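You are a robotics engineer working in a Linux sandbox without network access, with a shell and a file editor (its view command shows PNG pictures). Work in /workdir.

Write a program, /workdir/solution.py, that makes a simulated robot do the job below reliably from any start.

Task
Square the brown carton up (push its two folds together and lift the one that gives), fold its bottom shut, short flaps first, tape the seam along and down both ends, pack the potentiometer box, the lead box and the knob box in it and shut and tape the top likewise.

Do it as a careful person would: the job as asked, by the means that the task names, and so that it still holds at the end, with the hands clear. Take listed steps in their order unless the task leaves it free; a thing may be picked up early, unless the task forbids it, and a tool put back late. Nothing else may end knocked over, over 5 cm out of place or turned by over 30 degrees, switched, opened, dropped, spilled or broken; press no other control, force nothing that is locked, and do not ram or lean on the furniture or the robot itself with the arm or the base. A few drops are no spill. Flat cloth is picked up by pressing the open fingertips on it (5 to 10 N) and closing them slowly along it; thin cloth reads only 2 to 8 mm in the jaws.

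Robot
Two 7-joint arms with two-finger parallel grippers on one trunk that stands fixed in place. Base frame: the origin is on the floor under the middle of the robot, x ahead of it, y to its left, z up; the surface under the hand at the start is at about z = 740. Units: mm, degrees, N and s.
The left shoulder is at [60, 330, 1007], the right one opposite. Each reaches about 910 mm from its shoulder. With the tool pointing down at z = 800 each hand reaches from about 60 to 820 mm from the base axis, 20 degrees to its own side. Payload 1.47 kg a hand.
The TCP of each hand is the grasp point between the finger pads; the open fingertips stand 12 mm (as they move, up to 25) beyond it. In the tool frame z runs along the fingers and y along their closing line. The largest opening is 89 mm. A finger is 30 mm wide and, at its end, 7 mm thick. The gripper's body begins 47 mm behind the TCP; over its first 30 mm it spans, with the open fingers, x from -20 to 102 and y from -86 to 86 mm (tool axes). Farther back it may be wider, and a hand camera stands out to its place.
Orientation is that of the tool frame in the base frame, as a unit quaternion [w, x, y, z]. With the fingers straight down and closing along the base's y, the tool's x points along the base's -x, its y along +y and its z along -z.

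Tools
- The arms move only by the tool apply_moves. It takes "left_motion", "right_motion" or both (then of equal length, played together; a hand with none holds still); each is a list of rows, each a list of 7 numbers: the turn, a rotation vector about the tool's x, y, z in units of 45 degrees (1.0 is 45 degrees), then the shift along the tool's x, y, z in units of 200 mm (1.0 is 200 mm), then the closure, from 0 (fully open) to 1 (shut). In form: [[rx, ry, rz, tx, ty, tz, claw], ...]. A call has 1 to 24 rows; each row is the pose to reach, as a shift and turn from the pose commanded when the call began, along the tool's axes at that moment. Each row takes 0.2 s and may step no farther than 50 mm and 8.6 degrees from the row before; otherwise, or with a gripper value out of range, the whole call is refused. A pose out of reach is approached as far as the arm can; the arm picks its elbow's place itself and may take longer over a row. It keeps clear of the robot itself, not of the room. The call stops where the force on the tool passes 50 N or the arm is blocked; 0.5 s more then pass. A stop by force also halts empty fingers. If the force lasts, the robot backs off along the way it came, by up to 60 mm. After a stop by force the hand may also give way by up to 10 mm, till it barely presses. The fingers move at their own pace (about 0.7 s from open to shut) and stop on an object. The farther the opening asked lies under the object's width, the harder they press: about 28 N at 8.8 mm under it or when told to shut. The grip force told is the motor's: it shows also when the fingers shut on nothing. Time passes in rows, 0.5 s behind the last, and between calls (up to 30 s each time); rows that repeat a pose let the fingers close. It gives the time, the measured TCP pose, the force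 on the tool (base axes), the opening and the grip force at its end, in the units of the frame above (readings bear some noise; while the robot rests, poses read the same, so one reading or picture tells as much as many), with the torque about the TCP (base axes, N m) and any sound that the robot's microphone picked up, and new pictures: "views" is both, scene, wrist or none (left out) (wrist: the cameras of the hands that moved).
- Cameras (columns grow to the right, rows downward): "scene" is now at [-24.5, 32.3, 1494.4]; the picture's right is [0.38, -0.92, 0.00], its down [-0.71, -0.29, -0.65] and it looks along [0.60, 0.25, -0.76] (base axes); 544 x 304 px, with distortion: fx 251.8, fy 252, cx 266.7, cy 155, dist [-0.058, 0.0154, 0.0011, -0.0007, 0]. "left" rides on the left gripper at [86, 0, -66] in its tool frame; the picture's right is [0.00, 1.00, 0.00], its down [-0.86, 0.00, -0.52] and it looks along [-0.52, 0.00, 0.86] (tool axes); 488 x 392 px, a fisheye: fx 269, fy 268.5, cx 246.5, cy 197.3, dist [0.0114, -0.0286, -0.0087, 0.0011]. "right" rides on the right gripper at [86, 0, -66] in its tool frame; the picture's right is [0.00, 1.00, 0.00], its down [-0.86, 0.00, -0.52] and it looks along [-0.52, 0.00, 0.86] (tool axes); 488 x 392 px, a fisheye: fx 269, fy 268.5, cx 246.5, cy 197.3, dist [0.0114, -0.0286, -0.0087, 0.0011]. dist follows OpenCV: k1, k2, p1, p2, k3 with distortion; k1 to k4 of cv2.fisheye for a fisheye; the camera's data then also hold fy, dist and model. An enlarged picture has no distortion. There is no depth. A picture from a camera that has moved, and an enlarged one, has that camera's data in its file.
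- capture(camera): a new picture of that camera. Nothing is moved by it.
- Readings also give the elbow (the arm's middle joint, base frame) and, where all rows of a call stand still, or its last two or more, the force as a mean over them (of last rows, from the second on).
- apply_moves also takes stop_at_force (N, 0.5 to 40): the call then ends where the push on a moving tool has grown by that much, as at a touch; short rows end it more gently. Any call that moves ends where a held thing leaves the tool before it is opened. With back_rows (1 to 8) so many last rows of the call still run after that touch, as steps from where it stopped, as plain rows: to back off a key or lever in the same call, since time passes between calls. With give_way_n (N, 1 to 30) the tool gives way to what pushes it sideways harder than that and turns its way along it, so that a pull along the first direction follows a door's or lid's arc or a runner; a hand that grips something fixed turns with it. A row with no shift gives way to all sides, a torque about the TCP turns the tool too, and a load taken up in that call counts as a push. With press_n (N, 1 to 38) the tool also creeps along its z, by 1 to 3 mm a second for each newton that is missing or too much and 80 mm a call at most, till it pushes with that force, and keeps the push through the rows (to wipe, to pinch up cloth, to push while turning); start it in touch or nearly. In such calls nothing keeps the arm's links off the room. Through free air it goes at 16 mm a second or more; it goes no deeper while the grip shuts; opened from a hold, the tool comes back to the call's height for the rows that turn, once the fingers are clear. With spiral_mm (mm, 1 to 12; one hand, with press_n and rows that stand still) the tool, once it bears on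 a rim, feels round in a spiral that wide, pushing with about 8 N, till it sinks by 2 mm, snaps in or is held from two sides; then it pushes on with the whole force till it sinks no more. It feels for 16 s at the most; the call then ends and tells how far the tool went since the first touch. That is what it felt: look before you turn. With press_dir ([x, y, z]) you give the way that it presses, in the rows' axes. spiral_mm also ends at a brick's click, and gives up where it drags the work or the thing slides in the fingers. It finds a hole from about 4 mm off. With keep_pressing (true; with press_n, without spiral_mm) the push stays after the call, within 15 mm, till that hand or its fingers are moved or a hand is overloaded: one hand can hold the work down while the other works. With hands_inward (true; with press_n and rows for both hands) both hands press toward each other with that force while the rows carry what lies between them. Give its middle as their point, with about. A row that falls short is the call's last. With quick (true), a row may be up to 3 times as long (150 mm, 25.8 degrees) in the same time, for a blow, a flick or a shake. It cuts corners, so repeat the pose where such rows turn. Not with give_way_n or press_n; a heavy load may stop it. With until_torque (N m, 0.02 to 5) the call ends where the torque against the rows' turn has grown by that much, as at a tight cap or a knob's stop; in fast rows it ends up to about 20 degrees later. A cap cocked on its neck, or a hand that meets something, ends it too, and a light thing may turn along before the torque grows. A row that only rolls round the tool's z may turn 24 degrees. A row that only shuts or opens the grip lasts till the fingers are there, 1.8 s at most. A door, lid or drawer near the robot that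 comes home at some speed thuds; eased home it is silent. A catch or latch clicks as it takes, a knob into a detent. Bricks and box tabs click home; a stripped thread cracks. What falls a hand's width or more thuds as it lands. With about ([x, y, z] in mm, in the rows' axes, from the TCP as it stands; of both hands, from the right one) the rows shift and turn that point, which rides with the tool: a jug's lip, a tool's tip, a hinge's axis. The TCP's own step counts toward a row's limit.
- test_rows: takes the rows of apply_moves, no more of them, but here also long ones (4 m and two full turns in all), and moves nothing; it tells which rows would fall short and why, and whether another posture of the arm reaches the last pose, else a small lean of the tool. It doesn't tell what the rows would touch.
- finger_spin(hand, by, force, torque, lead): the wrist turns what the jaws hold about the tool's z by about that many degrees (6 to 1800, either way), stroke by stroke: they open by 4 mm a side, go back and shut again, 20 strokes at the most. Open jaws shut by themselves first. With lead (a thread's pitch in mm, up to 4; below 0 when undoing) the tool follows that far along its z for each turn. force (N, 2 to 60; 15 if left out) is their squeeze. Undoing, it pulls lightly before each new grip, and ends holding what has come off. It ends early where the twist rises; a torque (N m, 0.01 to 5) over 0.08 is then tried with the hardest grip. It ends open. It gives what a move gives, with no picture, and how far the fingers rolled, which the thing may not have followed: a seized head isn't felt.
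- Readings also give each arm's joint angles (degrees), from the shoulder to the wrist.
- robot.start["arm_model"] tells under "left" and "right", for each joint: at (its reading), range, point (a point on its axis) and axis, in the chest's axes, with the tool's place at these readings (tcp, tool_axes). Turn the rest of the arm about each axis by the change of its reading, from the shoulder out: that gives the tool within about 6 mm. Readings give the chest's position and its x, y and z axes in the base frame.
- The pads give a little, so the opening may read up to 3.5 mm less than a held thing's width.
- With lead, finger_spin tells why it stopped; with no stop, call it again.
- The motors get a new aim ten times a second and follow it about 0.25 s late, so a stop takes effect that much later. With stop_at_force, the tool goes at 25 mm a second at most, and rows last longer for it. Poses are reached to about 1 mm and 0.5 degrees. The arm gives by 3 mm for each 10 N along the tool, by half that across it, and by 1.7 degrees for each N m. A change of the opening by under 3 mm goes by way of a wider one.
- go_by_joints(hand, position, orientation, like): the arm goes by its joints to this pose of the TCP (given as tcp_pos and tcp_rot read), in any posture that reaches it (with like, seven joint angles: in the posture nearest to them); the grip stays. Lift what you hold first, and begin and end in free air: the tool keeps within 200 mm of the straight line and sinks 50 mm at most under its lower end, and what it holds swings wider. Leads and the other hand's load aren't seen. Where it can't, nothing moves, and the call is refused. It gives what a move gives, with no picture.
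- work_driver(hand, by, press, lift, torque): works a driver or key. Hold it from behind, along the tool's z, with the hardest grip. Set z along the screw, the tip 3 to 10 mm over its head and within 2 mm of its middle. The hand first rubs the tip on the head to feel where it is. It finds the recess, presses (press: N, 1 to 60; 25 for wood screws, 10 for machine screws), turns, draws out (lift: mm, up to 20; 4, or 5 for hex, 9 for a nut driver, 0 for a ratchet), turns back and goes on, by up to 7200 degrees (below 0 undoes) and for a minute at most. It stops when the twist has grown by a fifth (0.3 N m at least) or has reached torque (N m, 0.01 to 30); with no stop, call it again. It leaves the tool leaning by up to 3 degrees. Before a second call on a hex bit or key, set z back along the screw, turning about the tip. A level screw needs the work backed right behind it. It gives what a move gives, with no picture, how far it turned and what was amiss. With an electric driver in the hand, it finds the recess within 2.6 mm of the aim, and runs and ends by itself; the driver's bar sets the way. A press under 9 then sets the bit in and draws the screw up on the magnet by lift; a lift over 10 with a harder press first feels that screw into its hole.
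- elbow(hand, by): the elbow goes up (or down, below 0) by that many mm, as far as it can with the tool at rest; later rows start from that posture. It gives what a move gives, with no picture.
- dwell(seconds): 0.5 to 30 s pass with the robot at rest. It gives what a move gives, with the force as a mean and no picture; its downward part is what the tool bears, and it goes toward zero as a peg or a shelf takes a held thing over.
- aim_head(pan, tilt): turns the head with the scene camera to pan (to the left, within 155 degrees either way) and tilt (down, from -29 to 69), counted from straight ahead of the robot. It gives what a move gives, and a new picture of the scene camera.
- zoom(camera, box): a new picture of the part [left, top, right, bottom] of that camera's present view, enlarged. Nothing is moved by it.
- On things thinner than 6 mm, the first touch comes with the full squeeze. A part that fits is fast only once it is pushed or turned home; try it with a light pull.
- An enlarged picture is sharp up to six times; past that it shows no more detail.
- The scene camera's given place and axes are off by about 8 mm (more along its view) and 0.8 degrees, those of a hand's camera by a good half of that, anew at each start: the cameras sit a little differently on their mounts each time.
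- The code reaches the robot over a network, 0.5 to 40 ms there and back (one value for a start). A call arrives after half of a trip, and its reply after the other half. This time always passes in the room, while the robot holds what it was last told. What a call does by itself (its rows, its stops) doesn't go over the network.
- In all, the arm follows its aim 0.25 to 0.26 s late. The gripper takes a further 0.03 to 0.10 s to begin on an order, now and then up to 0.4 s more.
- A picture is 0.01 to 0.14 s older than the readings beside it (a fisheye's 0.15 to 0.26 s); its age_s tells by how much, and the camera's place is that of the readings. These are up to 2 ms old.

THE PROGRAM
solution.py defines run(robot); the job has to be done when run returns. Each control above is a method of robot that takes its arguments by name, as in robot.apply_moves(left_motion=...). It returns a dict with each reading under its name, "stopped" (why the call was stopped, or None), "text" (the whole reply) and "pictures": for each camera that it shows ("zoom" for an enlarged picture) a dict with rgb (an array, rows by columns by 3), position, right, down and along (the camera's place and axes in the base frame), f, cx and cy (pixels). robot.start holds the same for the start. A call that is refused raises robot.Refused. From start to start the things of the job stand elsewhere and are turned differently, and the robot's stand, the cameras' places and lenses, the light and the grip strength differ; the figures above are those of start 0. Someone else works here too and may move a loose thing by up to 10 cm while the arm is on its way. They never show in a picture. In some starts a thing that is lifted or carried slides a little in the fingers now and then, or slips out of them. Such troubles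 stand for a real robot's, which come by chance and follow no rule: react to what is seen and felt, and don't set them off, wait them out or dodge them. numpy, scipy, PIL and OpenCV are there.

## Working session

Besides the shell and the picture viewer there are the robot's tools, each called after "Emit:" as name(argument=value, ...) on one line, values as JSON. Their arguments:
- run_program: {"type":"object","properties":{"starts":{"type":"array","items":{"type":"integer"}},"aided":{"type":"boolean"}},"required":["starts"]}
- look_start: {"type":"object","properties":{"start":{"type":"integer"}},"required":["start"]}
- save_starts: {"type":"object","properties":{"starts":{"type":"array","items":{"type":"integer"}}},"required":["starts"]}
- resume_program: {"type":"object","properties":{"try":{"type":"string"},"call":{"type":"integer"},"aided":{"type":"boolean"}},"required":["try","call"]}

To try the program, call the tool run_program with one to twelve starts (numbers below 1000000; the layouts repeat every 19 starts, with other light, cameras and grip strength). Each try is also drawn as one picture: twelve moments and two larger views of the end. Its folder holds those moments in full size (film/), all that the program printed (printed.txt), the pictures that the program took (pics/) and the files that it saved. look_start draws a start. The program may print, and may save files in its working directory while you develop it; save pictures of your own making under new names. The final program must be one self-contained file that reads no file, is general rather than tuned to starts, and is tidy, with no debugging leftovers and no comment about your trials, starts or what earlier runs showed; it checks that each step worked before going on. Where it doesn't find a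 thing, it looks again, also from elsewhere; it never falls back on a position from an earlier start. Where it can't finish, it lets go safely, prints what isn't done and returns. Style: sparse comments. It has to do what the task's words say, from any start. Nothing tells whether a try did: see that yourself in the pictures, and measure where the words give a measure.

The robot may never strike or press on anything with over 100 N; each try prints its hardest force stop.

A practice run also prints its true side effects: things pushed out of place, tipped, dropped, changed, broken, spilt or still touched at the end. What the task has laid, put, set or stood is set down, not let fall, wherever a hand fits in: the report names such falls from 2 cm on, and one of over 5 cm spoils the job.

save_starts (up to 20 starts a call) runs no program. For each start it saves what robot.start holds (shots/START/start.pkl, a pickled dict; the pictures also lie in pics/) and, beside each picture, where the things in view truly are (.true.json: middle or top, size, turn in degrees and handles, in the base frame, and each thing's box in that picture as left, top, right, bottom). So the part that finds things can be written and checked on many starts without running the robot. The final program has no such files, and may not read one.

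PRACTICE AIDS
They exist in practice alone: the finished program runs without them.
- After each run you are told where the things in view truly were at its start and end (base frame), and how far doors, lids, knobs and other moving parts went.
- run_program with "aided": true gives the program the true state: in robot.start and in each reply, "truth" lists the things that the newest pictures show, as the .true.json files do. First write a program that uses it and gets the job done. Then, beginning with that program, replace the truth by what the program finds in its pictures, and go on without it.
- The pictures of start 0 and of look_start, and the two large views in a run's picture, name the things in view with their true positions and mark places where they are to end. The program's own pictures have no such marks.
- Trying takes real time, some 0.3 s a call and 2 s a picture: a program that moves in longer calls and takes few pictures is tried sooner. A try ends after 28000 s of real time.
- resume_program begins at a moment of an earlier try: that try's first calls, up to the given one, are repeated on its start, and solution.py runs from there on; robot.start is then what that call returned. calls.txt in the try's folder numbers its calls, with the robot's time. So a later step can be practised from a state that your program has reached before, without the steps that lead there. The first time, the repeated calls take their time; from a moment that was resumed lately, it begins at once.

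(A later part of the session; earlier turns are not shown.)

```bash
cd /workdir/dev; cat core.py; cat kin.py; cat job.py
```

```text
import math
import re

import cv2
import numpy as np
from scipy.spatial.transform import Rotation as Rot

HANDS = ("left", "right")
X, Y, Z = np.eye(3)
SIDE = {"left": 1, "right": -1}


class Failed(Exception):
    pass


def unit(v):
    v = np.asarray(v, float)
    return v / np.linalg.norm(v)


def turn(axis, deg):
    return Rot.from_rotvec(unit(axis) * math.radians(deg)).as_matrix()


def tool(z, x):
    """Tool axes with the fingers along z and the camera's side towards x."""
    z = unit(z)
    x = unit(np.asarray(x, float) - z * np.dot(x, z))
    return np.column_stack([x, np.cross(z, x), z])


def from_quat(q):
    return Rot.from_quat([q[1], q[2], q[3], q[0]]).as_matrix()


def to_quat(R):
    q = Rot.from_matrix(R).as_quat()
    return [float(q[3]), float(q[0]), float(q[1]), float(q[2])]


def rotvec(R):
    return Rot.from_matrix(R).as_rotvec(degrees=True)


class Arms:
    def __init__(self, robot):
        self.robot = robot
        self.now = dict(robot.start)
        self.chain = {h: Chain(robot.start, h) for h in HANDS}
        self.cmd = {h: self.pose(h) for h in HANDS}
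        self.claw = {h: closure(self.width(h)) for h in HANDS}
        self.heard = ""

    def pose(self, h):
        return np.array(self.now[h + "_tcp_pos"], float), from_quat(self.now[h + "_tcp_rot"])

    def pos(self, h):
        return self.pose(h)[0]

    def width(self, h):
        return self.now[h + "_width"]

    def force(self, h):
        return np.array(self.now[h + "_wrist_force"], float)

    def joints(self, h):
        return np.array(self.now[h + "_joint angles"], float)

    def call(self, name, **kw):
        reply = getattr(self.robot, name)(**kw)
        self.now.update(reply)
        self.heard += " ".join(re.findall(r"heard: .*", reply["text"]))
        return reply

    def sync(self, *hands):
        """Later moves count from where the hands truly are, which takes out the arms' own errors."""
        for h in hands or HANDS:
            self.cmd[h] = self.pose(h)

    def jump(self, h, p, R, like):
        like = np.array(like, float)
        joints, _ = self.chain[h].inverse(p, R, like, rest=like)
        reply = self.call("go_by_joints", hand=h, position=p.tolist(), orientation=to_quat(R), like=joints.tolist())
        self.sync(h)
        if reply["stopped"]:
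            raise Failed(f"the {h} arm was stopped: {reply['stopped']}")

    def steps(self, paths, mm, deg):
        """Cuts waypoints (position, axes, closure; None keeps) into rows that both hands share."""
        last = {h: (*self.cmd[h], self.claw[h]) for h in paths}
        out = {h: [] for h in paths}
        for i in range(max(len(p) for p in paths.values())):
            goal, n = {}, 1
            for h, path in paths.items():
                w = tuple(path[i]) + (None,) * 3 if i < len(path) else (None,) * 3
                goal[h] = tuple(last[h][k] if w[k] is None else w[k] for k in range(3))
                far = np.linalg.norm(goal[h][0] - last[h][0]) / mm
                wide = np.linalg.norm(rotvec(last[h][1].T @ goal[h][1])) / deg
                n = max(n, math.ceil(max(far, wide) - 1e-6))
            for h in paths:
                (p0, R0, _), (p1, R1, c) = last[h], goal[h]
                v = rotvec(R0.T @ R1)
                for k in range(1, n + 1):
                    R = R0 @ Rot.from_rotvec(v * k / n, degrees=True).as_matrix()
                    out[h].append((p0 + (p1 - p0) * k / n, R, c))
                last[h] = goal[h]
        return out

    def rows(self, h, poses):
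        p0, R0 = self.cmd[h]
        return [[*map(float, rotvec(R0.T @ R) / 45), *map(float, R0.T @ (p - p0) / 200), float(np.clip(c, 0, 1))]
                for p, R, c in poses]

    def play(self, mm=45.0, deg=8.0, frame=None, holding=False, **kw):
        """Plays waypoints, given in frame (origin, axes), and tells why they were stopped, if they were."""
        paths = {h: kw.pop(h) for h in HANDS if h in kw}
        if frame is not None:
            paths = {h: [framed(frame, w) for w in path] for h, path in paths.items()}
        poses = self.steps(paths, mm, deg)
        total, i, freed = len(next(iter(poses.values()))), 0, 0
        while i < total:
            size = math.ceil((total - i) / math.ceil((total - i) / 22))
            reply = self.call("apply_moves", **{h + "_motion": self.rows(h, poses[h][i:i + size]) for h in poses}, **kw)
            why, short = reply["stopped"], re.search(r".*out of reach.*", reply["text"])
            for h in poses:
                p, R, self.claw[h] = poses[h][i + size - 1]
                self.cmd[h] = self.pose(h) if why or short or "press_n" in kw else (p, R)
            if short:
                raise Failed(short.group(0))
            # a finger that comes free of what it pushed is reported like a lost load
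            if why and "held thing" in why and not holding and freed < 8:
                row = re.search(r"row (\d+)", why)
                i, freed = i + (int(row.group(1)) - 1 if row else size - 1), freed + 1
                rest = self.steps({h: poses[h][i:] for h in poses}, max(mm, 20), deg)
                poses, total, i = rest, len(next(iter(rest.values()))), 0
            elif why:
                return why
            else:
                i += size
        return None

    def move(self, **kw):
        why = self.play(**kw)
        if why:
            raise Failed(f"a move was stopped: {why}")

    def hover(self, **kw):
        self.move(**kw)
        self.sync(*[h for h in HANDS if h in kw])

    def shift(self, by, *hands, **kw):
        self.move(**{h: [(self.cmd[h][0] + by,)] for h in hands}, **kw)


def framed(frame, waypoint):
    p, R, claw = (*waypoint, None, None)[:3]
    return frame[0] + frame[1] @ p, None if R is None else frame[1] @ R, claw


def frame_at(pose, height=0.0):
    return np.array([pose[0], pose[1], TABLE + height]), turn(Z, pose[2])


def tip(width):
    """How far the fingertips stand beyond the TCP at this opening."""
    return math.sqrt(3600 - (width / 2 - 6) ** 2) - 34.3


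def closure(width):
    return 1 - width / 89


def gun_axes(s, phi):
    """The gun's axes (to the roller, to the blade's side, to the hub) with its handle raised by phi from s."""
    c, n = math.cos(math.radians(phi)), math.sin(math.radians(phi))
    a, b = -(c * s + n * Z), -(n * s - c * Z)
    return np.column_stack([a, b, np.cross(a, b)])


class Chain:
    """One arm's kinematics in the base frame."""

    def __init__(self, start, h):
        m = start["arm_model"][h]
        o, C = np.array(start["chest position"], float), np.array(start["chest axes"], float).T
        self.at = np.array(m["at"], float)
        self.lo, self.hi = np.array(m["range"], float).T
        self.point = np.array(m["point"]) @ C.T + o
        self.axis = np.array([unit(C @ a) for a in np.array(m["axis"], float)])
        self.tcp = C @ np.array(m["tcp"]) + o
        self.axes = Rot.from_matrix(C @ np.array(m["tool_axes"]).T).as_matrix()

    def forward(self, q):
        R, t = np.eye(3), np.zeros(3)
        points, axes = [], []
        turns = Rot.from_rotvec(self.axis * np.radians(q - self.at)[:, None]).as_matrix()
        for p, a, Q in zip(self.point, self.axis, turns):
            points.append(R @ p + t)
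            axes.append(R @ a)
            t = R @ (p - Q @ p) + t
            R = R @ Q
        return R @ self.tcp + t, R @ self.axes, np.array(points), np.array(axes)

    def inverse(self, p, R, q, rounds=60, rest=None):
        q = np.array(q, float)
        for _ in range(rounds):
            p1, R1, points, axes = self.forward(q)
            e = np.r_[(p - p1) / 300, np.radians(rotvec(R @ R1.T))]
            if np.linalg.norm(e) < 1e-3 and rest is None:
                break
            J = np.r_[np.cross(axes, p1 - points).T / 300, axes.T]
            G = J.T @ np.linalg.inv(J @ J.T + 1e-3 * np.eye(6))
            dq = G @ e
            if rest is not None:
                dq += (np.eye(7) - G @ J) @ np.radians(rest - q) * 0.1
            dq = np.degrees(dq)
            q = np.clip(q + dq * min(1, 15 / (np.abs(dq).max() + 1e-9)), self.lo + 1, self.hi - 1)
        p1, R1, _, _ = self.forward(q)
        return q, np.linalg.norm(p - p1) + 5 * np.linalg.norm(rotvec(R @ R1.T))


def rise(angle):
    """Direction of a short wall of the lying carton, which rises from flat by angle."""
    return math.sin(math.radians(angle)) * Z - math.cos(math.radians(angle)) * Y


def side_grip(point, n, d, width=60, lean=26):
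    """Pose that lays the edges of both fingertips on a wall with outward normal n, coming along d."""
    R = tool(math.cos(math.radians(lean)) * d - math.sin(math.radians(lean)) * n, n)
    return point - R @ [-15, 0, tip(width)], R, closure(width)


def wrapped(angle, period=360):
    return (angle + period / 2) % period - period / 2


READY = {h: (np.array([340, 400 * SIDE[h], 1100.0]), tool(-Z, SIDE[h] * Y), 0.0) for h in HANDS}
READY_JOINTS = [0, -30, 0, 125, 0, 90, 90]
ON_FLAPS, ON_BOTTOM = 126.0, 53.0


class Job:
    def __init__(self, robot):
        self.arms = Arms(robot)
        self.eyes = Eyes(self.arms)
        self.carton = self.place = self.gun_home = None

    def stand_back(self, *hands):
        hands = hands or HANDS
        self.arms.hover(**{h: [(np.maximum(self.arms.cmd[h][0], 1000 * Z - 1000 * (X + Y)),), READY[h]] for h in hands})

    def see(self, what, hue, model, guess, spread=(), **kw):
        values = self.eyes.find(hue, model, guess, spread, **kw)
        if values is None:
            raise Failed(f"the {what} can't be seen as expected")
        note(self, what, values)
        return values

    def survey(self):
        A, E = self.arms, self.eyes
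        for h in HANDS[::-1]:
            A.jump(h, *READY[h][:2], READY_JOINTS)
        A.call("aim_head", pan=0, tilt=52)
        for camera in ("scene", *HANDS):
            E.look(camera)
        for shift in (0, 50, -40):
            views = []
            for p in ([420, 250, 880], [380, 75, 1000]):
                A.move(**{h: [(np.multiply(p, [1, s, 1]) + shift * X, tool([0.3, -s, -0.9], [0.7, s, 0]), 0.0)] * 3 for h, s in SIDE.items()})
                views += [(E.close_up(E.tips(h), 40), E.tips(h)) for h in HANDS]
            if E.calibrate("scene", views):
                break
        else:
            raise Failed("the head's camera doesn't show the fingers")
        A.move(**{h: [(np.array([480, 250 * s, 960.0]), READY[h][1])] * 3 for h, s in SIDE.items()})
        for h in HANDS:
            E.calibrate(h, [(E.look(h), E.tips(h))])
        self.stand_back()
        note(self, "cameras", np.r_[E.error["scene"], E.error["left"], E.error["right"]])
        self.carton = self.see("flat carton", "brown", flat_model, (480, 0, 0), turns=range(-80, 91, 5), known=False)
        self.gun_home = self.see("tape gun", "gun", gun_model, (520, -350, 0), turns=range(-180, 180, 10), known=False)
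        self.place = Room(E.look()).work_place()
        note(self, "place", self.place)

    def make_room(self):
        A = self.arms
        for _ in range(2):
            now = self.carton
            goal = Room(self.eyes.look()).squaring_pose(now, self.place)
            if np.allclose(goal, now):
                return
            note(self, "slide to", goal)

            def over(pose, height):
                return {h: framed(frame_at(pose), ([0, 125 * s, 11 + height + tip(60)], READY[h][1], closure(60))) for h, s in SIDE.items()}
            A.hover(**{h: [(w[0] + 80 * Z, *w[1:]), w] for h, w in over(now, 45).items()})
            A.move(**{h: [w] for h, w in over(now, 5).items()}, mm=12)
            depth = 0.0
            while depth < 9 and min(A.force(h)[2] for h in HANDS) < 5:
                A.move(**{h: [w] * 3 for h, w in over(now, -depth).items()})
                depth += 1.5
            state(self, "pressed")
            A.move(**{h: [over(now + (goal - now) * t, 1.5 - depth)[h] for t in np.linspace(0, 1, 6)] for h in HANDS}, mm=10, deg=2.5)
            state(self, "slid")
            self.stand_back()
            self.carton = self.see("flat carton", "brown", flat_model, goal)

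    def pop_open(self):
        """Pushes the folds together and lifts the right one, which gives."""
        A, F = self.arms, frame_at(self.carton)
        corner, claw = np.array([-15, 0, tip(70)]), closure(70)

        def left(y, z, lean=4):
            R = turn(X, -lean) @ READY["left"][1]
            return np.array([0, y, z]) - R @ corner, R, claw

        def right(point):
            R = turn(X, -6) @ READY["right"][1]
            return point - R @ corner, R, claw
        A.hover(frame=F, left=[left(193, 160), left(193, 75)], right=[right([0, -193, 160]), right([0, -193, 75])])
        if not self.unmoved("brown", flat_model, self.carton):
            return False
        A.hover(frame=F, left=[left(193, 15)], right=[right([0, -193, 13.5])], mm=15, stop_at_force=12)
        A.move(frame=F, left=[left(193, 3), left(189, 3)], right=[right([0, -193, 1.5]), right([0, -173, 1.5])], mm=4)
        state(self, "pushed")
        A.move(frame=F, right=[right([0, y, z]) for y, z in ((-173, 21.5), (-149, 21.5), (-169, 31.5))], mm=4)
        state(self, "popped")
        hinge = np.array([0, -32, -6])
        angles = np.linspace(20, 75, 12)
        A.move(frame=F, right=[right(hinge + 144 * rise(a)) for a in angles],
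               left=[left(189, np.interp(a, [20, 75], [3, 9]), np.interp(a, [20, 75], [4, 14])) for a in angles])
        state(self, "75")
        A.move(frame=F, right=[right(hinge + 150 * rise(a)) for a in (65, 55, 45, 40)] + [right(hinge + 150 * rise(40) + [0, -30, 40])])
        A.move(frame=F, left=[left(197, 12, 14), left(197, 100, 14)])
        self.carton = np.r_[framed(F, ([0, 77, 0],))[0][:2], self.carton[2]]
        return True

    def unmoved(self, hue, model, pose, camera="scene"):
        values, share = self.eyes.measure(hue, model, pose, camera=camera)
        note(self, "unmoved? %.2f" % share, values - pose)
        return share > 0.3 and np.abs(values - pose).max() < 6

    def overfold(self, start, slide):
        """Hooks the upper right fold and takes the walls well past square, since they spring back."""
        A, F = self.arms, frame_at(self.carton)
        H, claw = turn(X, 15) @ tool(-Z, X), closure(60)

        def moved(a):
            return -slide * ramp(a, 42, 86) * Y

        def hook(a, down, y=0.0):
            return np.array([0, y - 109, 3 - down]) + 150 * rise(a) + moved(a) - H @ [0, 30, tip(60)], H, claw

        def stop(a, off=0.0, up=0.0):
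            R = turn(X, -np.interp(a, [50, 88], [14, 25])) @ READY["left"][1]
            return np.array([0, 112 + off, np.interp(a, [50, 88], [9, 26]) + up]) + moved(a) - R @ [-15, 0, tip(70)], R, closure(70)
        if start < 70:
            A.hover(frame=F, left=[stop(20, 8, 140), stop(20, 8, 40)], right=[hook(start, -140, -16), hook(start, -45, -16)])
            A.move(frame=F, left=[stop(20, 8), stop(20, 2)], right=[hook(start, 9, -14)], mm=10)
            angles = np.linspace(start, 88, 16)
            A.move(frame=F, left=[stop(a) for a in angles], right=[hook(a, 8, np.interp(a, [30, 60], [9, 3])) for a in angles])
            state(self, "88")
            A.move(frame=F, right=[hook(88, 17)], mm=3)
            A.move(frame=F, left=[stop(88, 25, 40), stop(88, 130, 220)])
        else:
            A.hover(frame=F, right=[hook(start, -120, -12), hook(start, -30, -12)])
            A.move(frame=F, right=[hook(start, 6, -10), hook(start, 8), hook(88, 17)], mm=5)
        state(self, "press")
        A.play(frame=F, right=[hook(a, 19) for a in np.linspace(90, 134, 12)], stop_at_force=25)
        state(self, "peak")
        A.move(frame=F, right=[hook(a, 12) for a in np.linspace(130, 90, 8)] + [hook(90, -40)], mm=12)
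        self.carton = np.r_[framed(F, (moved(90),))[0][:2], self.carton[2]]

    def square(self):
        angle, slide = 0.0, 80
        for _ in range(6):
            if angle < 12:
                self.carton = self.see("flat carton", "brown", flat_model, self.carton)
                self.make_room()
                if not self.pop_open():
                    self.stand_back()
                    continue
                expected = 25
            else:
                self.overfold(angle, slide if angle < 45 else 0)
                expected, slide = 88, 0
            self.stand_back()
            *self.carton, angle = self.see("opened carton", "brown", tube_model, [*self.carton, expected], [25])
            if abs(angle - 90) < 7:
                return
            if angle < 12:
                self.carton = np.r_[framed(frame_at(self.carton), ([0, -74, 0],))[0][:2], self.carton[2]]
        raise Failed("the carton doesn't stay square")

    def carry(self, centre, n, half, d, path):
        """Squeezes the carton between two walls and takes it through (centre, turn) waypoints onto the table."""
        A = self.arms

        def grips(gap, at=centre, Q=np.eye(3)):
            return {h: side_grip(at + Q @ n * s * (half + gap), Q @ n * s, Q @ d) for h, s in SIDE.items()}

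        def both(*poses):
            return {h: [pose[h] for pose in poses] for h in HANDS}

        def squeeze(Q=np.eye(3)):
            return (A.force("left") - A.force("right")) @ Q @ n / 2
        top = max(centre[2] + 90, 960)
        A.hover(**both(grips(45, centre + (top - centre[2]) * Z), grips(22)))
        gap = 0.0
        A.move(**both(grips(gap), grips(gap), grips(gap)), mm=5)
        while squeeze() < 8.5:
            gap -= np.clip((10.5 - squeeze()) / 2.2, 1, 4)
            if gap < -14:
                raise Failed("the carton isn't between the hands")
            A.move(**both(*[grips(gap)] * 3))
        state(self, "squeezed %.1f" % gap)
        at, Q = path[-1]
        A.move(**both(*[grips(gap, *w) for w in path[:-1]], grips(gap, at + 10 * Z, Q)), mm=20)
        state(self, "carried")
        A.play(**both(grips(gap, at - 7 * Z, Q)), mm=1.5, stop_at_force=3)
        state(self, "set %.1f" % (A.pos("left")[2] - grips(gap, at, Q)["left"][0][2]))
        A.move(**both(grips(4, at, Q), grips(22, at, Q)), mm=6)
        A.move(**both(grips(40, at + max(top - at[2], 90) * Z, Q)))

    def tip_over(self, centre, yaw, half, end, clear):
        """Turns the carton a quarter turn, its near side up, and sets it down straight with its middle at end."""
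        n = turn(Z, yaw) @ Y
        path = [(centre + 25 * Z, np.eye(3))]
        for t in np.linspace(0, 1, 13)[1:]:
            at = centre + (end - centre) * t
            at[2] = max(at[2] + 20, np.interp(t, [0, 0.3, 0.85, 1], [centre[2], clear, clear, end[2]]))
            path.append((at, turn(Z, -yaw * t) @ turn(n, 90 * t)))
        self.carry(centre, n, half, unit(np.cross(n, Z) - Z), path + [(end, path[-1][1])])

    def straighten(self, middle, model):
        """Turns the standing carton till its seam points at the robot, and sets it on the work place."""
        for _ in range(5):
            self.stand_back()
            self.carton = self.see("standing carton", "brown", model, self.carton)
            yaw = wrapped(self.carton[2], 180)
            if abs(yaw) < 3 and np.abs((self.carton[:2] - self.place) / [12, 25]).max() < 1:
                self.carton[2] = yaw
                return
            grip, half, by = (yaw, 78.7, -yaw) if abs(yaw) < 52 else (wrapped(yaw + 90, 180), 113.7, np.sign(yaw) * 43 - yaw)
            start, end = frame_at(self.carton, middle + 10)[0], np.r_[self.place, TABLE + middle + 10]
            path = [(start + (end - start) * t + 12 * Z, turn(Z, by * t)) for t in np.linspace(0, 1, 7)]
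            self.carry(start, turn(Z, grip) @ Y, half, -Z, path + [(end, turn(Z, by))])
            self.carton = np.r_[self.place, yaw + by]
        raise Failed("the carton doesn't stand straight")

    def stand_up(self):
        self.tip_over(frame_at(self.carton, 78.7)[0], self.carton[2], 113.7, np.r_[self.place - [25, 0], TABLE + ON_FLAPS], TABLE + 163)
        self.carton = np.r_[self.place - [25, 0], 90]
        self.straighten(ON_FLAPS, lambda: open_model(ON_FLAPS))
```

```bash
cd /workdir/dev; cat see.py; cat eyes.py; cat dev.py; cat mk.sh; cat plan.py; cat off.py
```

```text
def project(pic, points):
    c = (np.atleast_2d(points) - pic["position"]) @ np.array([pic["right"], pic["down"], pic["along"]]).T
    if pic.get("model") == "fisheye":
        r = np.hypot(c[:, 0], c[:, 1]) + 1e-9
        t = np.minimum(np.arctan2(r, c[:, 2]), 1.3)
        xy = c[:, :2] * (t * np.polyval([*pic["dist"][::-1], 1], t * t) / r)[:, None]
    else:
        xy = c[:, :2] / np.maximum(c[:, 2:], 1)
        if "dist" in pic:
            r2 = np.minimum((xy * xy).sum(1), 3)
            xy = xy * np.polyval([pic["dist"][1], pic["dist"][0], 1], r2)[:, None]
    return xy * [pic["f"], pic.get("fy", pic["f"])] + [pic["cx"], pic["cy"]]


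def remount(pic, error):
    """The picture's camera, turned (degrees) and shifted (mm) in its own axes."""
    axes = np.array([pic["right"], pic["down"], pic["along"]]).T
    right, down, along = (axes @ Rot.from_rotvec(error[:3], degrees=True).as_matrix()).T
    return {**pic, "position": pic["position"] + axes @ error[3:], "right": right, "down": down, "along": along}


def sample(image, uv):
    uv = uv.astype(np.float32)
    return cv2.remap(image, uv[..., 0], uv[..., 1], cv2.INTER_LINEAR)


def inside(pic, uv, margin=1):
    return ((uv > margin) & (uv < np.array(pic["rgb"].shape[1::-1]) - 1 - margin)).all(-1)


def lattice(xs, ys, z):
    return np.stack(np.meshgrid(xs, ys, [z], indexing="ij"), -1)[:, :, 0].astype(float)


def plan_view(pic, image, grid):
    return sample(image, project(pic, grid.reshape(-1, 3)).reshape(*grid.shape[:2], 2))


def chroma(rgb):
    r, g, b = np.moveaxis(np.log(cv2.GaussianBlur(rgb.astype(np.float32), (0, 0), 0.7) + 4), 2, 0)
    return np.dstack([r - g, g - b, np.maximum(np.maximum(r, g), b)])


def ramp(value, off, on):
    return np.clip((value - off) / (on - off), 0, 1)


def colour(pic, name):
    """How much each pixel is of that colour, judged against the table's."""
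    a, b, light = np.moveaxis(pic["tint"], 2, 0)
    lit = ramp(light, -2.1, -1.6)
    if name == "dark":
        return ramp(light, -0.35, -1.15) * ramp(np.maximum(abs(a + 0.07), abs(b + 0.17)), 0.5, 0.3)
    if name == "blue":
        return ramp(a + b, -0.7, -1.0) * lit
    if name == "yellow":
        return ramp(b - 2 * a, 0.2, 0.5) * ramp(b, 0.3, 0.5) * lit
    if name == "red":
        return ramp(a - b, 0.25, 0.6) * lit
    if name == "orange":
        return ramp(a, 0.14, 0.24) * ramp(b, 0.2, 0.36) * ramp(b - 2 * a, 0.45, 0.25) * ramp(a - b, 0.4, 0.2) * lit
    if name == "gun":
        return np.maximum(colour(pic, "red"), colour(pic, "orange"))
    return ramp(a, 0.025, 0.1) * ramp(a - b, 0.45, 0.25) * ramp(b - 2 * a, 0.35, 0.15) * lit * (1 - colour(pic, "orange"))


def outline(shapes):
    """Points round a union of convex shapes: their two corners, the share between these, the normal."""
    corners, first = np.vstack(shapes), np.cumsum([0] + [len(s) for s in shapes])
    rings = [k + cv2.convexHull(s.astype(np.float32), returnPoints=False)[:, 0] for k, s in zip(first, shapes)]
    i, j = np.concatenate(rings), np.concatenate([np.roll(r, -1) for r in rings])
    d = corners[j] - corners[i]
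    length = np.linalg.norm(d, axis=1) + 1e-9
    normal = d[:, ::-1] * [1, -1] / length[:, None]
    count = np.clip(length / 4, 1, 150).astype(int)
    e = np.repeat(np.arange(len(i)), count)
    t = np.concatenate([(np.arange(n) + 0.5) / n for n in count])[:, None]
    beyond = (corners[i[e]] + t * d[e] + normal[e]) @ normal.T > (corners[i] * normal).sum(1)
    ends = np.cumsum([0] + [len(r) for r in rings])
    free = np.all([beyond[:, a:b].any(1) for a, b in zip(ends, ends[1:])], 0)
    return i[e][free], j[e][free], t[free], normal[e][free]


def fit(masks, draw, expected, spread, reaches, start=None):
    """The values at which the shapes that draw gives for each mask lie on its edges, and the least share that does in any direction."""
    expected, spread = np.array(expected, float), np.array(spread, float)
    x = np.array(expected if start is None else start, float)
    for reach in reaches:
        drawn = [draw(x + d) for d in np.vstack([0 * spread, np.diag(spread) / 100])]
        half = max(4, int(reach * 0.6))
        s = np.arange(-2 * reach - half, 2 * reach + half + 1) / 2
        slopes, misses, steps, normals = [], [], [], []
        for k, mask in enumerate(masks):
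            i, j, t, n = outline(drawn[0][k])
            points = [(1 - t) * c[i] + t * c[j] for c in (np.vstack(d[k]) for d in drawn)]
            seen = inside({"rgb": mask}, points[0], 4)
            if not seen.any():
                continue
            profile = sample(mask, np.clip(points[0][:, None] + n[:, None] * s[:, None], 0, np.array(mask.shape[::-1]) - 1))
            kernel = np.r_[np.ones(half), 0, -np.ones(half)] / half
            step = np.lib.stride_tricks.sliding_window_view(profile, len(kernel), 1) @ kernel
            best = (step * (1 - 0.3 * (s[half:-half] / reach) ** 2)).argmax(1)
            slopes.append(np.stack([((p - points[0]) * n).sum(1) * 100 for p in points[1:]], 1)[seen])
            normals.append(n[seen])
            misses.append(s[half:-half][best][seen])
            steps.append(step[np.arange(len(best)), best][seen])
        if not slopes:
            return x, 0.0
        J, miss, strength = np.vstack(slopes), np.concatenate(misses), ramp(np.concatenate(steps), 0.2, 0.6)
        change = np.zeros(len(x))
        for _ in range(5):
            w = 0.2 * strength / (1 + ((miss - J @ change) / (0.25 * reach)) ** 2) ** 2
            change = np.linalg.solve(J.T * w @ J + np.eye(len(x)), J.T * w @ miss - (x - expected) / spread)
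        x += change * spread
    held = strength * (abs(miss - J @ change) < 2.5)
    facing = (np.vstack(normals) @ drum(0, 0, 1, (0,))[:15, :2].T) ** 4
    return x, float((held @ facing / (facing.sum(0) + 3)).min())


def block(x, y, z):
    return np.array([[a, b, c] for a in x for b in y for c in z], float)


def drum(x, y, radius, z):
    t = np.radians(np.arange(0, 360, 12))
    return np.array([[x + radius * math.cos(a), y + radius * math.sin(a), c] for a in t for c in z])


def finger_tips(p, R, width):
    return [block((-15, 15), (s * width / 2, s * (width / 2 + 7)), (tip(width) - 24, tip(width))) @ R.T + p for s in (1, -1)]


def placed(model, values):
    return [s @ turn(Z, values[2]).T + [values[0], values[1], TABLE] for s in model(*values[3:])]


def box_model():
    return [block((-57.5, 57.5), (-26, 26), (0, 40))]


def gun_model():
    return [drum(35.5, 9, 53, (5, 54)), block((-152, -26), (-28, -6), (16, 42))]


def flat_model():
    return [block((-49, 49), (-185, 185), (0, 10)), block((-125, 125), (-180, 180), (0, 10))]


def tube_model(angle):
    """The opened carton as it lies on a long wall; angle is that of its short walls."""
    low = block((-125, 125), (-112.5, 112.5), (0, 3))
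    return [np.vstack([low, low + 154 * (math.sin(math.radians(angle)) * Z - math.cos(math.radians(angle)) * Y)])]


def open_model(middle, near=0.0, far=0.0, left=0.0, right=0.0):
    """The standing carton with its walls' middle at that height and its upper flaps folded in by these angles."""
    solids = [block((-113.5, 113.5), (-78.5, 78.5), (0, middle + 49))]
    for out, half, wide, hinge, angle in ((-X, 112, 71, 47, near), (X, 112, 71, 47, far), (Y, 77, 108, 51, left), (-Y, 77, 108, 51, right)):
        up = math.cos(math.radians(angle)) * Z - math.sin(math.radians(angle)) * out
        along = np.cross(Z, out)
        solids.append(block((0, 76), (-wide, wide), (-1.7, 1.7)) @ [up, along, np.cross(up, along)] + half * out + (middle + hinge) * Z)
    return solids


def shut_model(middle):
    return [block((-113.5, 113.5), (-78.5, 78.5), (0, middle + 49)), block((-110, 110), (-78, 78), (middle, middle + 53))]


TABLE = 740.0
SURE = {"brown": 0.45, "gun": 0.45, "red": 0.6, "blue": 0.55, "yellow": 0.55}
BOXES = {"potentiometer box": "blue", "lead box": "red", "knob box": "yellow"}


class Eyes:
    def __init__(self, arms):
        self.arms = arms
        self.error = {camera: np.zeros(6) for camera in ("scene", *HANDS)}
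        self.table, self.whole = {}, {}

    def prepare(self, camera, pic):
        tint = chroma(pic["rgb"])
        if camera not in self.table:
            ys = {"scene": np.r_[-480:-240:10, 240:480:10], "left": np.r_[230:520:10], "right": np.r_[-480:-230:10]}
            patch = plan_view(pic, tint, lattice(np.r_[420:690:10], ys[camera], TABLE))
            self.table[camera] = np.median(patch.reshape(-1, 3), 0)
        return {**remount(pic, self.error[camera]), "tint": tint - self.table[camera]}

    def look(self, camera="scene"):
        self.whole[camera] = self.prepare(camera, self.arms.call("capture", camera=camera)["pictures"][camera])
        return self.whole[camera]

    def close_up(self, solids, margin, camera="scene"):
        """An enlarged picture that holds the solids, with about margin (mm) round them."""
        whole = self.whole[camera] if camera == "scene" else self.look(camera)
        points = np.vstack(solids)
        uv = project(whole, np.vstack([points + margin * d for d in (X, Y, -X, -Y)]))
        size = np.array(whole["rgb"].shape[1::-1])
        half = size * np.clip((np.ptp(uv, axis=0) / size).max(), 0.17, 0.98) / 2
        middle = np.clip((uv.min(0) + uv.max(0)) / 2, half, size - half)
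        box = [int(v) for v in np.r_[middle - half, middle + half]]
        return self.prepare(camera, self.arms.call("zoom", camera=camera, box=box)["pictures"]["zoom"])

    def tips(self, h):
        return finger_tips(*self.arms.pose(h), self.arms.width(h))

    def calibrate(self, camera, views):
        """Finds how the camera sits on its mount from (picture, fingertips) pairs."""
        masks = [colour(pic, "dark") for pic, _ in views]
        start, spread = np.zeros(6), np.array([0.8, 0.8, 0.8, 8, 8, 12]) * (1 if camera == "scene" else 0.55)
        if camera == "scene":
            shift = np.median([best_shift(mask, [project(pic, s) for s in tips], 70) / pic["f"]
                               for mask, (pic, tips) in zip(masks, views)], 0)
            start[:2] = np.degrees([shift[1], -shift[0]])
        error, share = fit(masks, lambda e: [[project(remount(pic, e), s) for s in tips] for pic, tips in views],
                           np.zeros(6), spread, (20, 14, 10, 6, 4, 3, 3), start)
        if share > 0.35:
            self.error[camera] = self.error[camera] + error
        return share > 0.35

    def match(self, pic, hue, model, guess, spread, reaches=(24, 16, 10, 6, 4, 3, 3)):
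        return fit([colour(pic, hue)], lambda v: [[project(pic, s) for s in placed(model, v)]], guess, spread, reaches)

    def measure(self, hue, model, guess, spread=(), camera="scene"):
        pic = self.close_up(placed(model, guess), 30, camera)
        return self.match(pic, hue, model, guess, np.r_[60, 60, 30, spread])

    def find(self, hue, model, guess, spread=(), turns=range(-40, 41, 10), known=True, cameras=("scene", *HANDS)):
        """The values (x, y, yaw and the model's own) of a thing on the table, or None."""
        guess = np.array(guess, float)
        for camera in cameras:
            if known and camera == cameras[0]:
                values, share = self.measure(hue, model, guess, spread, camera)
                if share > SURE[hue] + 0.1:
                    return values
            for values in likely_places(self.look(camera), hue, model, guess, turns):
                start = values
                values, share = self.measure(hue, model, start, spread, camera)
                if share > 0.15 and np.abs(values - start)[:2].max() > 12:
                    values, share = self.measure(hue, model, values, spread, camera)
                if share > SURE[hue]:
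                    return values
        return None


def likely_places(pic, hue, model, guess, turns):
    """The three places on the table where the colour fills the model's outline best."""
    eye, level = pic["position"], TABLE + np.mean([s[:, 2].mean() for s in model(*guess[3:])])
    grid = lattice(np.r_[150:960:5], np.r_[-650:700:5], level)
    plan = plan_view(pic, colour(pic, hue), grid)
    scores = []
    for t in turns:
        inner = np.zeros((121, 121), np.uint8)
        for s in placed(model, np.r_[guess[:2], guess[2] + t, guess[3:]]):
            shadow = (eye + (s - eye) * (level - eye[2]) / np.minimum(s[:, 2:] - eye[2], -1))[:, :2] - guess[:2]
            cv2.fillConvexPoly(inner, cv2.convexHull(np.round(shadow[:, ::-1] / 5 + 60).astype(np.int32)), 1)
        band = cv2.dilate(inner, np.ones((7, 7))) - inner
        scores.append(cv2.filter2D(plan, -1, inner / max(inner.sum(), 1) - band / max(band.sum(), 1), borderType=cv2.BORDER_CONSTANT))
    scores = np.array(scores)
    for _ in range(3):
        k, i, j = np.unravel_index(scores.argmax(), scores.shape)
        if scores[k, i, j] < 0.2:
            return
        yield np.r_[grid[i, j, :2], guess[2] + turns[k], guess[3:]]
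        scores[:, max(i - 10, 0):i + 11, max(j - 10, 0):j + 11] = 0


def best_shift(mask, shapes, reach):
    """The shift in pixels that lays the shapes' outline best on the mask's edge."""
    i, j, t, n = outline(shapes)
    corners = np.vstack(shapes)
    points = ((1 - t) * corners[i] + t * corners[j])[::2]
    shifts = lattice(np.r_[-reach:reach:3], np.r_[-reach:reach:3], 0)[..., :2].reshape(-1, 1, 2)
    score = sum(side * sample(mask, points - 4 * side * n[::2] + shifts).mean(1) for side in (1, -1))
    return shifts[score.argmax(), 0]


class Room:
    """How far each place on the table is from anything but the carton."""

    def __init__(self, pic):
        self.grid = lattice(np.r_[100:1000:4], np.r_[-640:640:4], TABLE)
        a, b, light = np.moveaxis(plan_view(pic, pic["tint"], self.grid), 2, 0)
        free = ((a > -0.06) & (a < 0.22) & (b > -0.085) & (b < 0.26) & (light > -1.3)).astype(np.uint8)
        free = cv2.morphologyEx(free, cv2.MORPH_CLOSE, np.ones((3, 3)))
        self.gap = 4 * (cv2.distanceTransform(free, cv2.DIST_L2, 5) - cv2.distanceTransform(1 - free, cv2.DIST_L2, 5))

    def crowding(self, points, poses, margin):
        """For each pose (x, y, yaw), how deep the points come within margin of other things."""
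        c, s = np.cos(np.radians(poses[:, 2:])), np.sin(np.radians(poses[:, 2:]))
        x = poses[:, :1] + c * points[:, 0] - s * points[:, 1] - self.grid[0, 0, 0]
        y = poses[:, 1:2] + s * points[:, 0] + c * points[:, 1] - self.grid[0, 0, 1]
        return np.maximum(margin - sample(self.gap, np.dstack([y, x]) / 4).min(1), 0)

    def work_place(self):
        needs = np.vstack([patch(-135, 135, -140, 140), patch(135, 195, -50, 50)])
        poses = lattice(np.r_[440:620:5], np.r_[-120:140:5], 0).reshape(-1, 3)
        cost = self.crowding(needs, poses, 5) * 4 + self.crowding(patch(-60, 60, -140, 140), poses, 55) * 0.7
        return poses[(cost + np.hypot(poses[:, 0] - 520, (poses[:, 1] - 10) / 3)).argmin(), :2]

    def squaring_pose(self, now, place):
        """Where to slide the flat carton so that the fingers fit in beside both of its folds."""
        card = patch(-127, 127, -183, 183)
        fingers = np.vstack([patch(-42, 42, 190, 226), patch(-42, 42, -226, -190)])
        slides = lattice(np.r_[-120:121:10], np.r_[-80:81:8], 0).reshape(-1, 3)
        poses = np.vstack([now + slides - [0, 0, now[2] * share] for share in (0, 0.25, 0.5, 0.75, 1)] + [now])
        swept = np.max([self.crowding(card, now + (poses - now) * t, 0) for t in (0.25, 0.5, 0.75)], 0)
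        cost = (6 * self.crowding(fingers, poses, 8) + 2 * self.crowding(card, poses, 6) + 3 * swept
                + 0.3 * self.crowding(fingers, poses, 35) + np.maximum(abs(poses[:, 2]) - 10, 0) * 2
                + np.maximum(abs(poses[:, 0] - place[0] + 25) - 55, 0) + np.linalg.norm(poses - now, axis=1) * 0.08)
        return poses[cost.argmin()] if cost.min() < cost[-1] - 12 else now


def patch(x0, x1, y0, y1):
    return lattice(np.linspace(x0, x1, 2 + int(x1 - x0) // 16), np.linspace(y0, y1, 2 + int(y1 - y0) // 16), 0).reshape(-1, 3)


def note(job, tag, values):
    T = truth(job.arms) if job.arms.now.get("truth") else {}
    s = ""
    if "carton" in tag and "brown carton" in T and "brown carton back wall" in T:
        a, b = (np.array(T[n]["centre"]) for n in ("brown carton", "brown carton back wall"))
        s = " true %s front %s yaw %s" % ((a + b) / 2, a[:2], T["brown carton"]["yaw"])
    if "carton" in tag:
        s += "".join(" %s=%.0f" % ("".join(w[0] for w in n.split()[2:]), t["now"]) for n, t in sorted(T.items()) if "now" in t and (t["now"] or "wall" in n))
    for n in T:
        if "carton" not in tag and tag in n:
            s = " true %s %s" % (T[n]["centre"], T[n].get("yaw"))
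    print("%s %s%s [%.2f]" % (tag, np.round(values, 1).tolist(), s, getattr(job.eyes, "share", 0)))


def state(job, tag):
    A = job.arms
    print("  %s t=%.0f" % (tag, A.now["clock"]), *["%s e%s F%s w%.0f" % (h[0], np.round(A.pos(h) - A.cmd[h][0]).astype(int).tolist(), A.force(h).tolist(), A.width(h)) for h in HANDS])


def dev_run(robot, stages, saved=None):
    import pickle, base64, zlib, traceback
    job = Job(robot)
    count = [0]
    call = job.arms.call
    def counted(name, **kw):
        count[0] += 1
        return call(name, **kw)
    job.arms.call = counted
    match = job.eyes.match
    def matched(pic, hue, model, *a, **kw):
        v, share = match(pic, hue, model, *a, **kw)
        job.eyes.share = share
        cv2.imwrite("fit_%03d.png" % count[0], overlay(pic, placed(model, v))[..., ::-1])
        return v, share
    job.eyes.match = matched
    if saved:
        d = pickle.loads(zlib.decompress(base64.b64decode(saved)))
        count[0] = d["count"]
        job.__dict__.update(d["job"]); job.eyes.__dict__.update(d["eyes"]); job.arms.__dict__.update(d["arms"])
    def save(name):
        whole = {"scene": {**{k: v for k, v in job.eyes.whole["scene"].items() if k != "tint"}, "rgb": np.zeros_like(job.eyes.whole["scene"]["rgb"])}} if job.eyes.whole else {}
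        d = dict(count=count[0], job={k: v for k, v in job.__dict__.items() if k not in ("arms", "eyes", "save")},
                 eyes=dict(error=job.eyes.error, table=job.eyes.table, whole=whole), arms=dict(cmd=job.arms.cmd, claw=job.arms.claw))
        open("state_%s.txt" % name, "w").write(base64.b64encode(zlib.compress(pickle.dumps(d))).decode())
        print("== %s: call %d t=%.0f" % (name, count[0], job.arms.now["clock"]))
    job.save = save
    try:
        for stage in stages:
            save(re.sub(r"\W+", "", stage))
            eval("job." + stage if "." not in stage.split("(")[0] else stage, globals(), dict(job=job))
        save("end")
    except Exception:
        print('FAILED', [l.strip() for l in traceback.format_exc().split('\n') if ', in ' in l][-4:], traceback.format_exc().strip().split('\n')[-1][:300])
        state(job, "failed"); print(job.arms.joints("left"), job.arms.joints("right"))
        job.arms.call("capture", camera="scene")


def overlay(pic, solids, im=None, col=(0, 255, 0)):
    im = (pic['rgb'] if im is None else im).copy()
    sh = [project(pic, s) for s in solids]; i, j, t, n = outline(sh); c = np.vstack(sh)
    for p in (1 - t) * c[i] + t * c[j]:
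        if inside(pic, p, 2): im[int(round(p[1])), int(round(p[0]))] = col
    return im


def truth(A):
    t = A.now.get("truth")
    if isinstance(t, dict):
        t = t.get("things", t)
    return {x["name"]: x for x in t}
#!/bin/bash
# mk.sh 'stage();stage()' [state file]
cd /workdir
cat dev/core.py dev/kin.py dev/see.py dev/eyes.py dev/job.py $(ls dev/job[2-9].py 2>/dev/null) dev/dev.py $(ls dev/x.py 2>/dev/null) > solution.py
S=None; [ -n "$2" ] && S="\"$(cat $2)\""
printf '\n\ndef run(robot):\n    dev_run(robot, %s, %s)\n' "$(python3 -c "import sys;print(sys.argv[1].split(';'))" "$1")" "$S" >> solution.py
python3 -m py_compile solution.py && python3 -m pyflakes solution.py 2>/dev/null | head
exec(open('/workdir/dev/off.py').read())
st=pickle.load(open('/workdir/shots/17/start.pkl','rb'))
KK={h:Chain(st,h) for h in HANDS}
def follow(h,q,ways,n=12,g=0.02):
    K=KK[h]; q=np.array(q,float); rest=q.copy(); out=[]; worst=0
    for w in ways:
        p0,R0,_,_=K.forward(q)
        p1=w[0]; R1=w[1] if len(w)>1 else R0
        v=rotvec(R0.T@R1)
        for t in np.linspace(0,1,n+1)[1:]:
            p=p0+(p1-p0)*t; R=R0@Rot.from_rotvec(v*t,degrees=True).as_matrix()
            for it in range(3):
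                pp,RR,pts,ax=K.forward(q)
                e=np.r_[(p-pp)/300,np.radians(rotvec(R@RR.T))]
                J=np.r_[np.cross(ax,pp-pts).T/300,ax.T]
                G=J.T@np.linalg.inv(J@J.T+1e-4*np.eye(6))
                dq=G@e
                if it==0: dq+=(np.eye(7)-G@J)@np.radians(rest-q)*g
                q=np.clip(q+np.degrees(dq),K.lo,K.hi)
            pp,RR,_,_=K.forward(q)
            worst=max(worst,np.linalg.norm(p-pp)+5*np.linalg.norm(rotvec(R@RR.T)))
        out.append(q.copy())
    return np.array(out),worst
def links(h,q):
    p,R,pts,ax=KK[h].forward(q)
    z=R[:,2]; top=p-247*z
    return [(pts[0]-267*Z,pts[0],65),(pts[0],pts[2],62),(pts[2],pts[3],58),(pts[3],pts[4],58),(pts[4],top,52),(top,p-60*z,50),(p-60*z,p+10*z,25),(p+R@[92,0,-83],p+R@[40,0,-150],20)]
def segd(a,b,c,d):
    t=np.linspace(0,1,9)[:,None]
    A=a+(b-a)*t; B=c+(d-c)*t
    return np.linalg.norm(A[:,None]-B[None],axis=2).min()
def gap(L1,L2): return min(segd(a,b,c,d)-r-s for a,b,r in L1 for c,d,s in L2)
exec(open('/workdir/dev/core.py').read()); exec(open('/workdir/dev/kin.py').read()); exec(open('/workdir/dev/see.py').read()); exec(open('/workdir/dev/eyes.py').read()); exec(open('/workdir/dev/dbg.py').read())
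import json,glob,pickle
from PIL import Image
def load(path):
    d=json.load(open(path[:-4]+'.json'))
    d={k:(np.array(v) if isinstance(v,list) else v) for k,v in d.items()}
    d['rgb']=np.array(Image.open(path).convert('RGB'))
    return d
def ortho(pic,o,a,b,ra,rb,s):
    us=np.arange(ra[0],ra[1],1/s); vs=np.arange(rb[1],rb[0],-1/s)
    P=o+us[None,:,None]*a+vs[:,None,None]*b
    uv=project(pic,P.reshape(-1,3)).reshape(len(vs),len(us),2).astype(np.float32)
    im=cv2.remap(pic['rgb'],uv[...,0],uv[...,1],cv2.INTER_CUBIC)
    return im
def grid(im,ra,rb,s,step=10):
    im=im.copy(); g=im.copy()
    for u in range(int(np.ceil(ra[0]/step))*step,int(ra[1]),step):
        x=int((u-ra[0])*s); cv2.line(g,(x,0),(x,im.shape[0]),(0,255,255),1)
        if u%(2*step)==0: cv2.putText(im,str(u),(x,12),0,0.4,(0,0,255),1);cv2.putText(g,str(u),(x,12),0,0.4,(0,0,255),1)
    for v in range(int(np.ceil(rb[0]/step))*step,int(rb[1]),step):
        y=int((rb[1]-v)*s); cv2.line(g,(0,y),(im.shape[1],y),(0,255,255),1)
        if v%(2*step)==0: cv2.putText(im,str(v),(0,y),0,0.4,(0,0,255),1);cv2.putText(g,str(v),(0,y),0,0.4,(0,0,255),1)
    return cv2.addWeighted(im,0.75,g,0.25,0)
def ray(pic,u,v):
    return unit(pic['along']+pic['right']*(u-pic['cx'])/pic['f']+pic['down']*(v-pic['cy'])/pic['f'])
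def tri(obs):
    Am=np.zeros((3,3));bb=np.zeros(3)
    for pic,u,v in obs:
        d=ray(pic,u,v);M=np.eye(3)-np.outer(d,d);Am+=M;bb+=M@pic['position']
    return np.linalg.solve(Am,bb)

def overlay(pic,solids,im=None,col=(0,255,0)):
    im=(pic['rgb'] if im is None else im).copy()
    sh=[project(pic,s) for s in solids]; i,j,t,n=outline(sh); c=np.vstack(sh)
    for p in (1-t)*c[i]+t*c[j]:
        if inside(pic,p): im[int(round(p[1])),int(round(p[0]))]=col
    return im
def grey(m): return np.dstack([(m*255).astype(np.uint8)]*3)
def sheet(ims,cols,scale=1):
    H=max(i.shape[0] for i in ims);W=max(i.shape[1] for i in ims);rows=-(-len(ims)//cols)
    o=np.zeros((rows*H,cols*W,3),np.uint8)
    for k,i in enumerate(ims): o[k//cols*H:k//cols*H+i.shape[0],k%cols*W:k%cols*W+i.shape[1]]=i
    Image.fromarray(o).resize((int(o.shape[1]*scale),int(o.shape[0]*scale)),Image.LANCZOS).save('/tmp/m.png')
```

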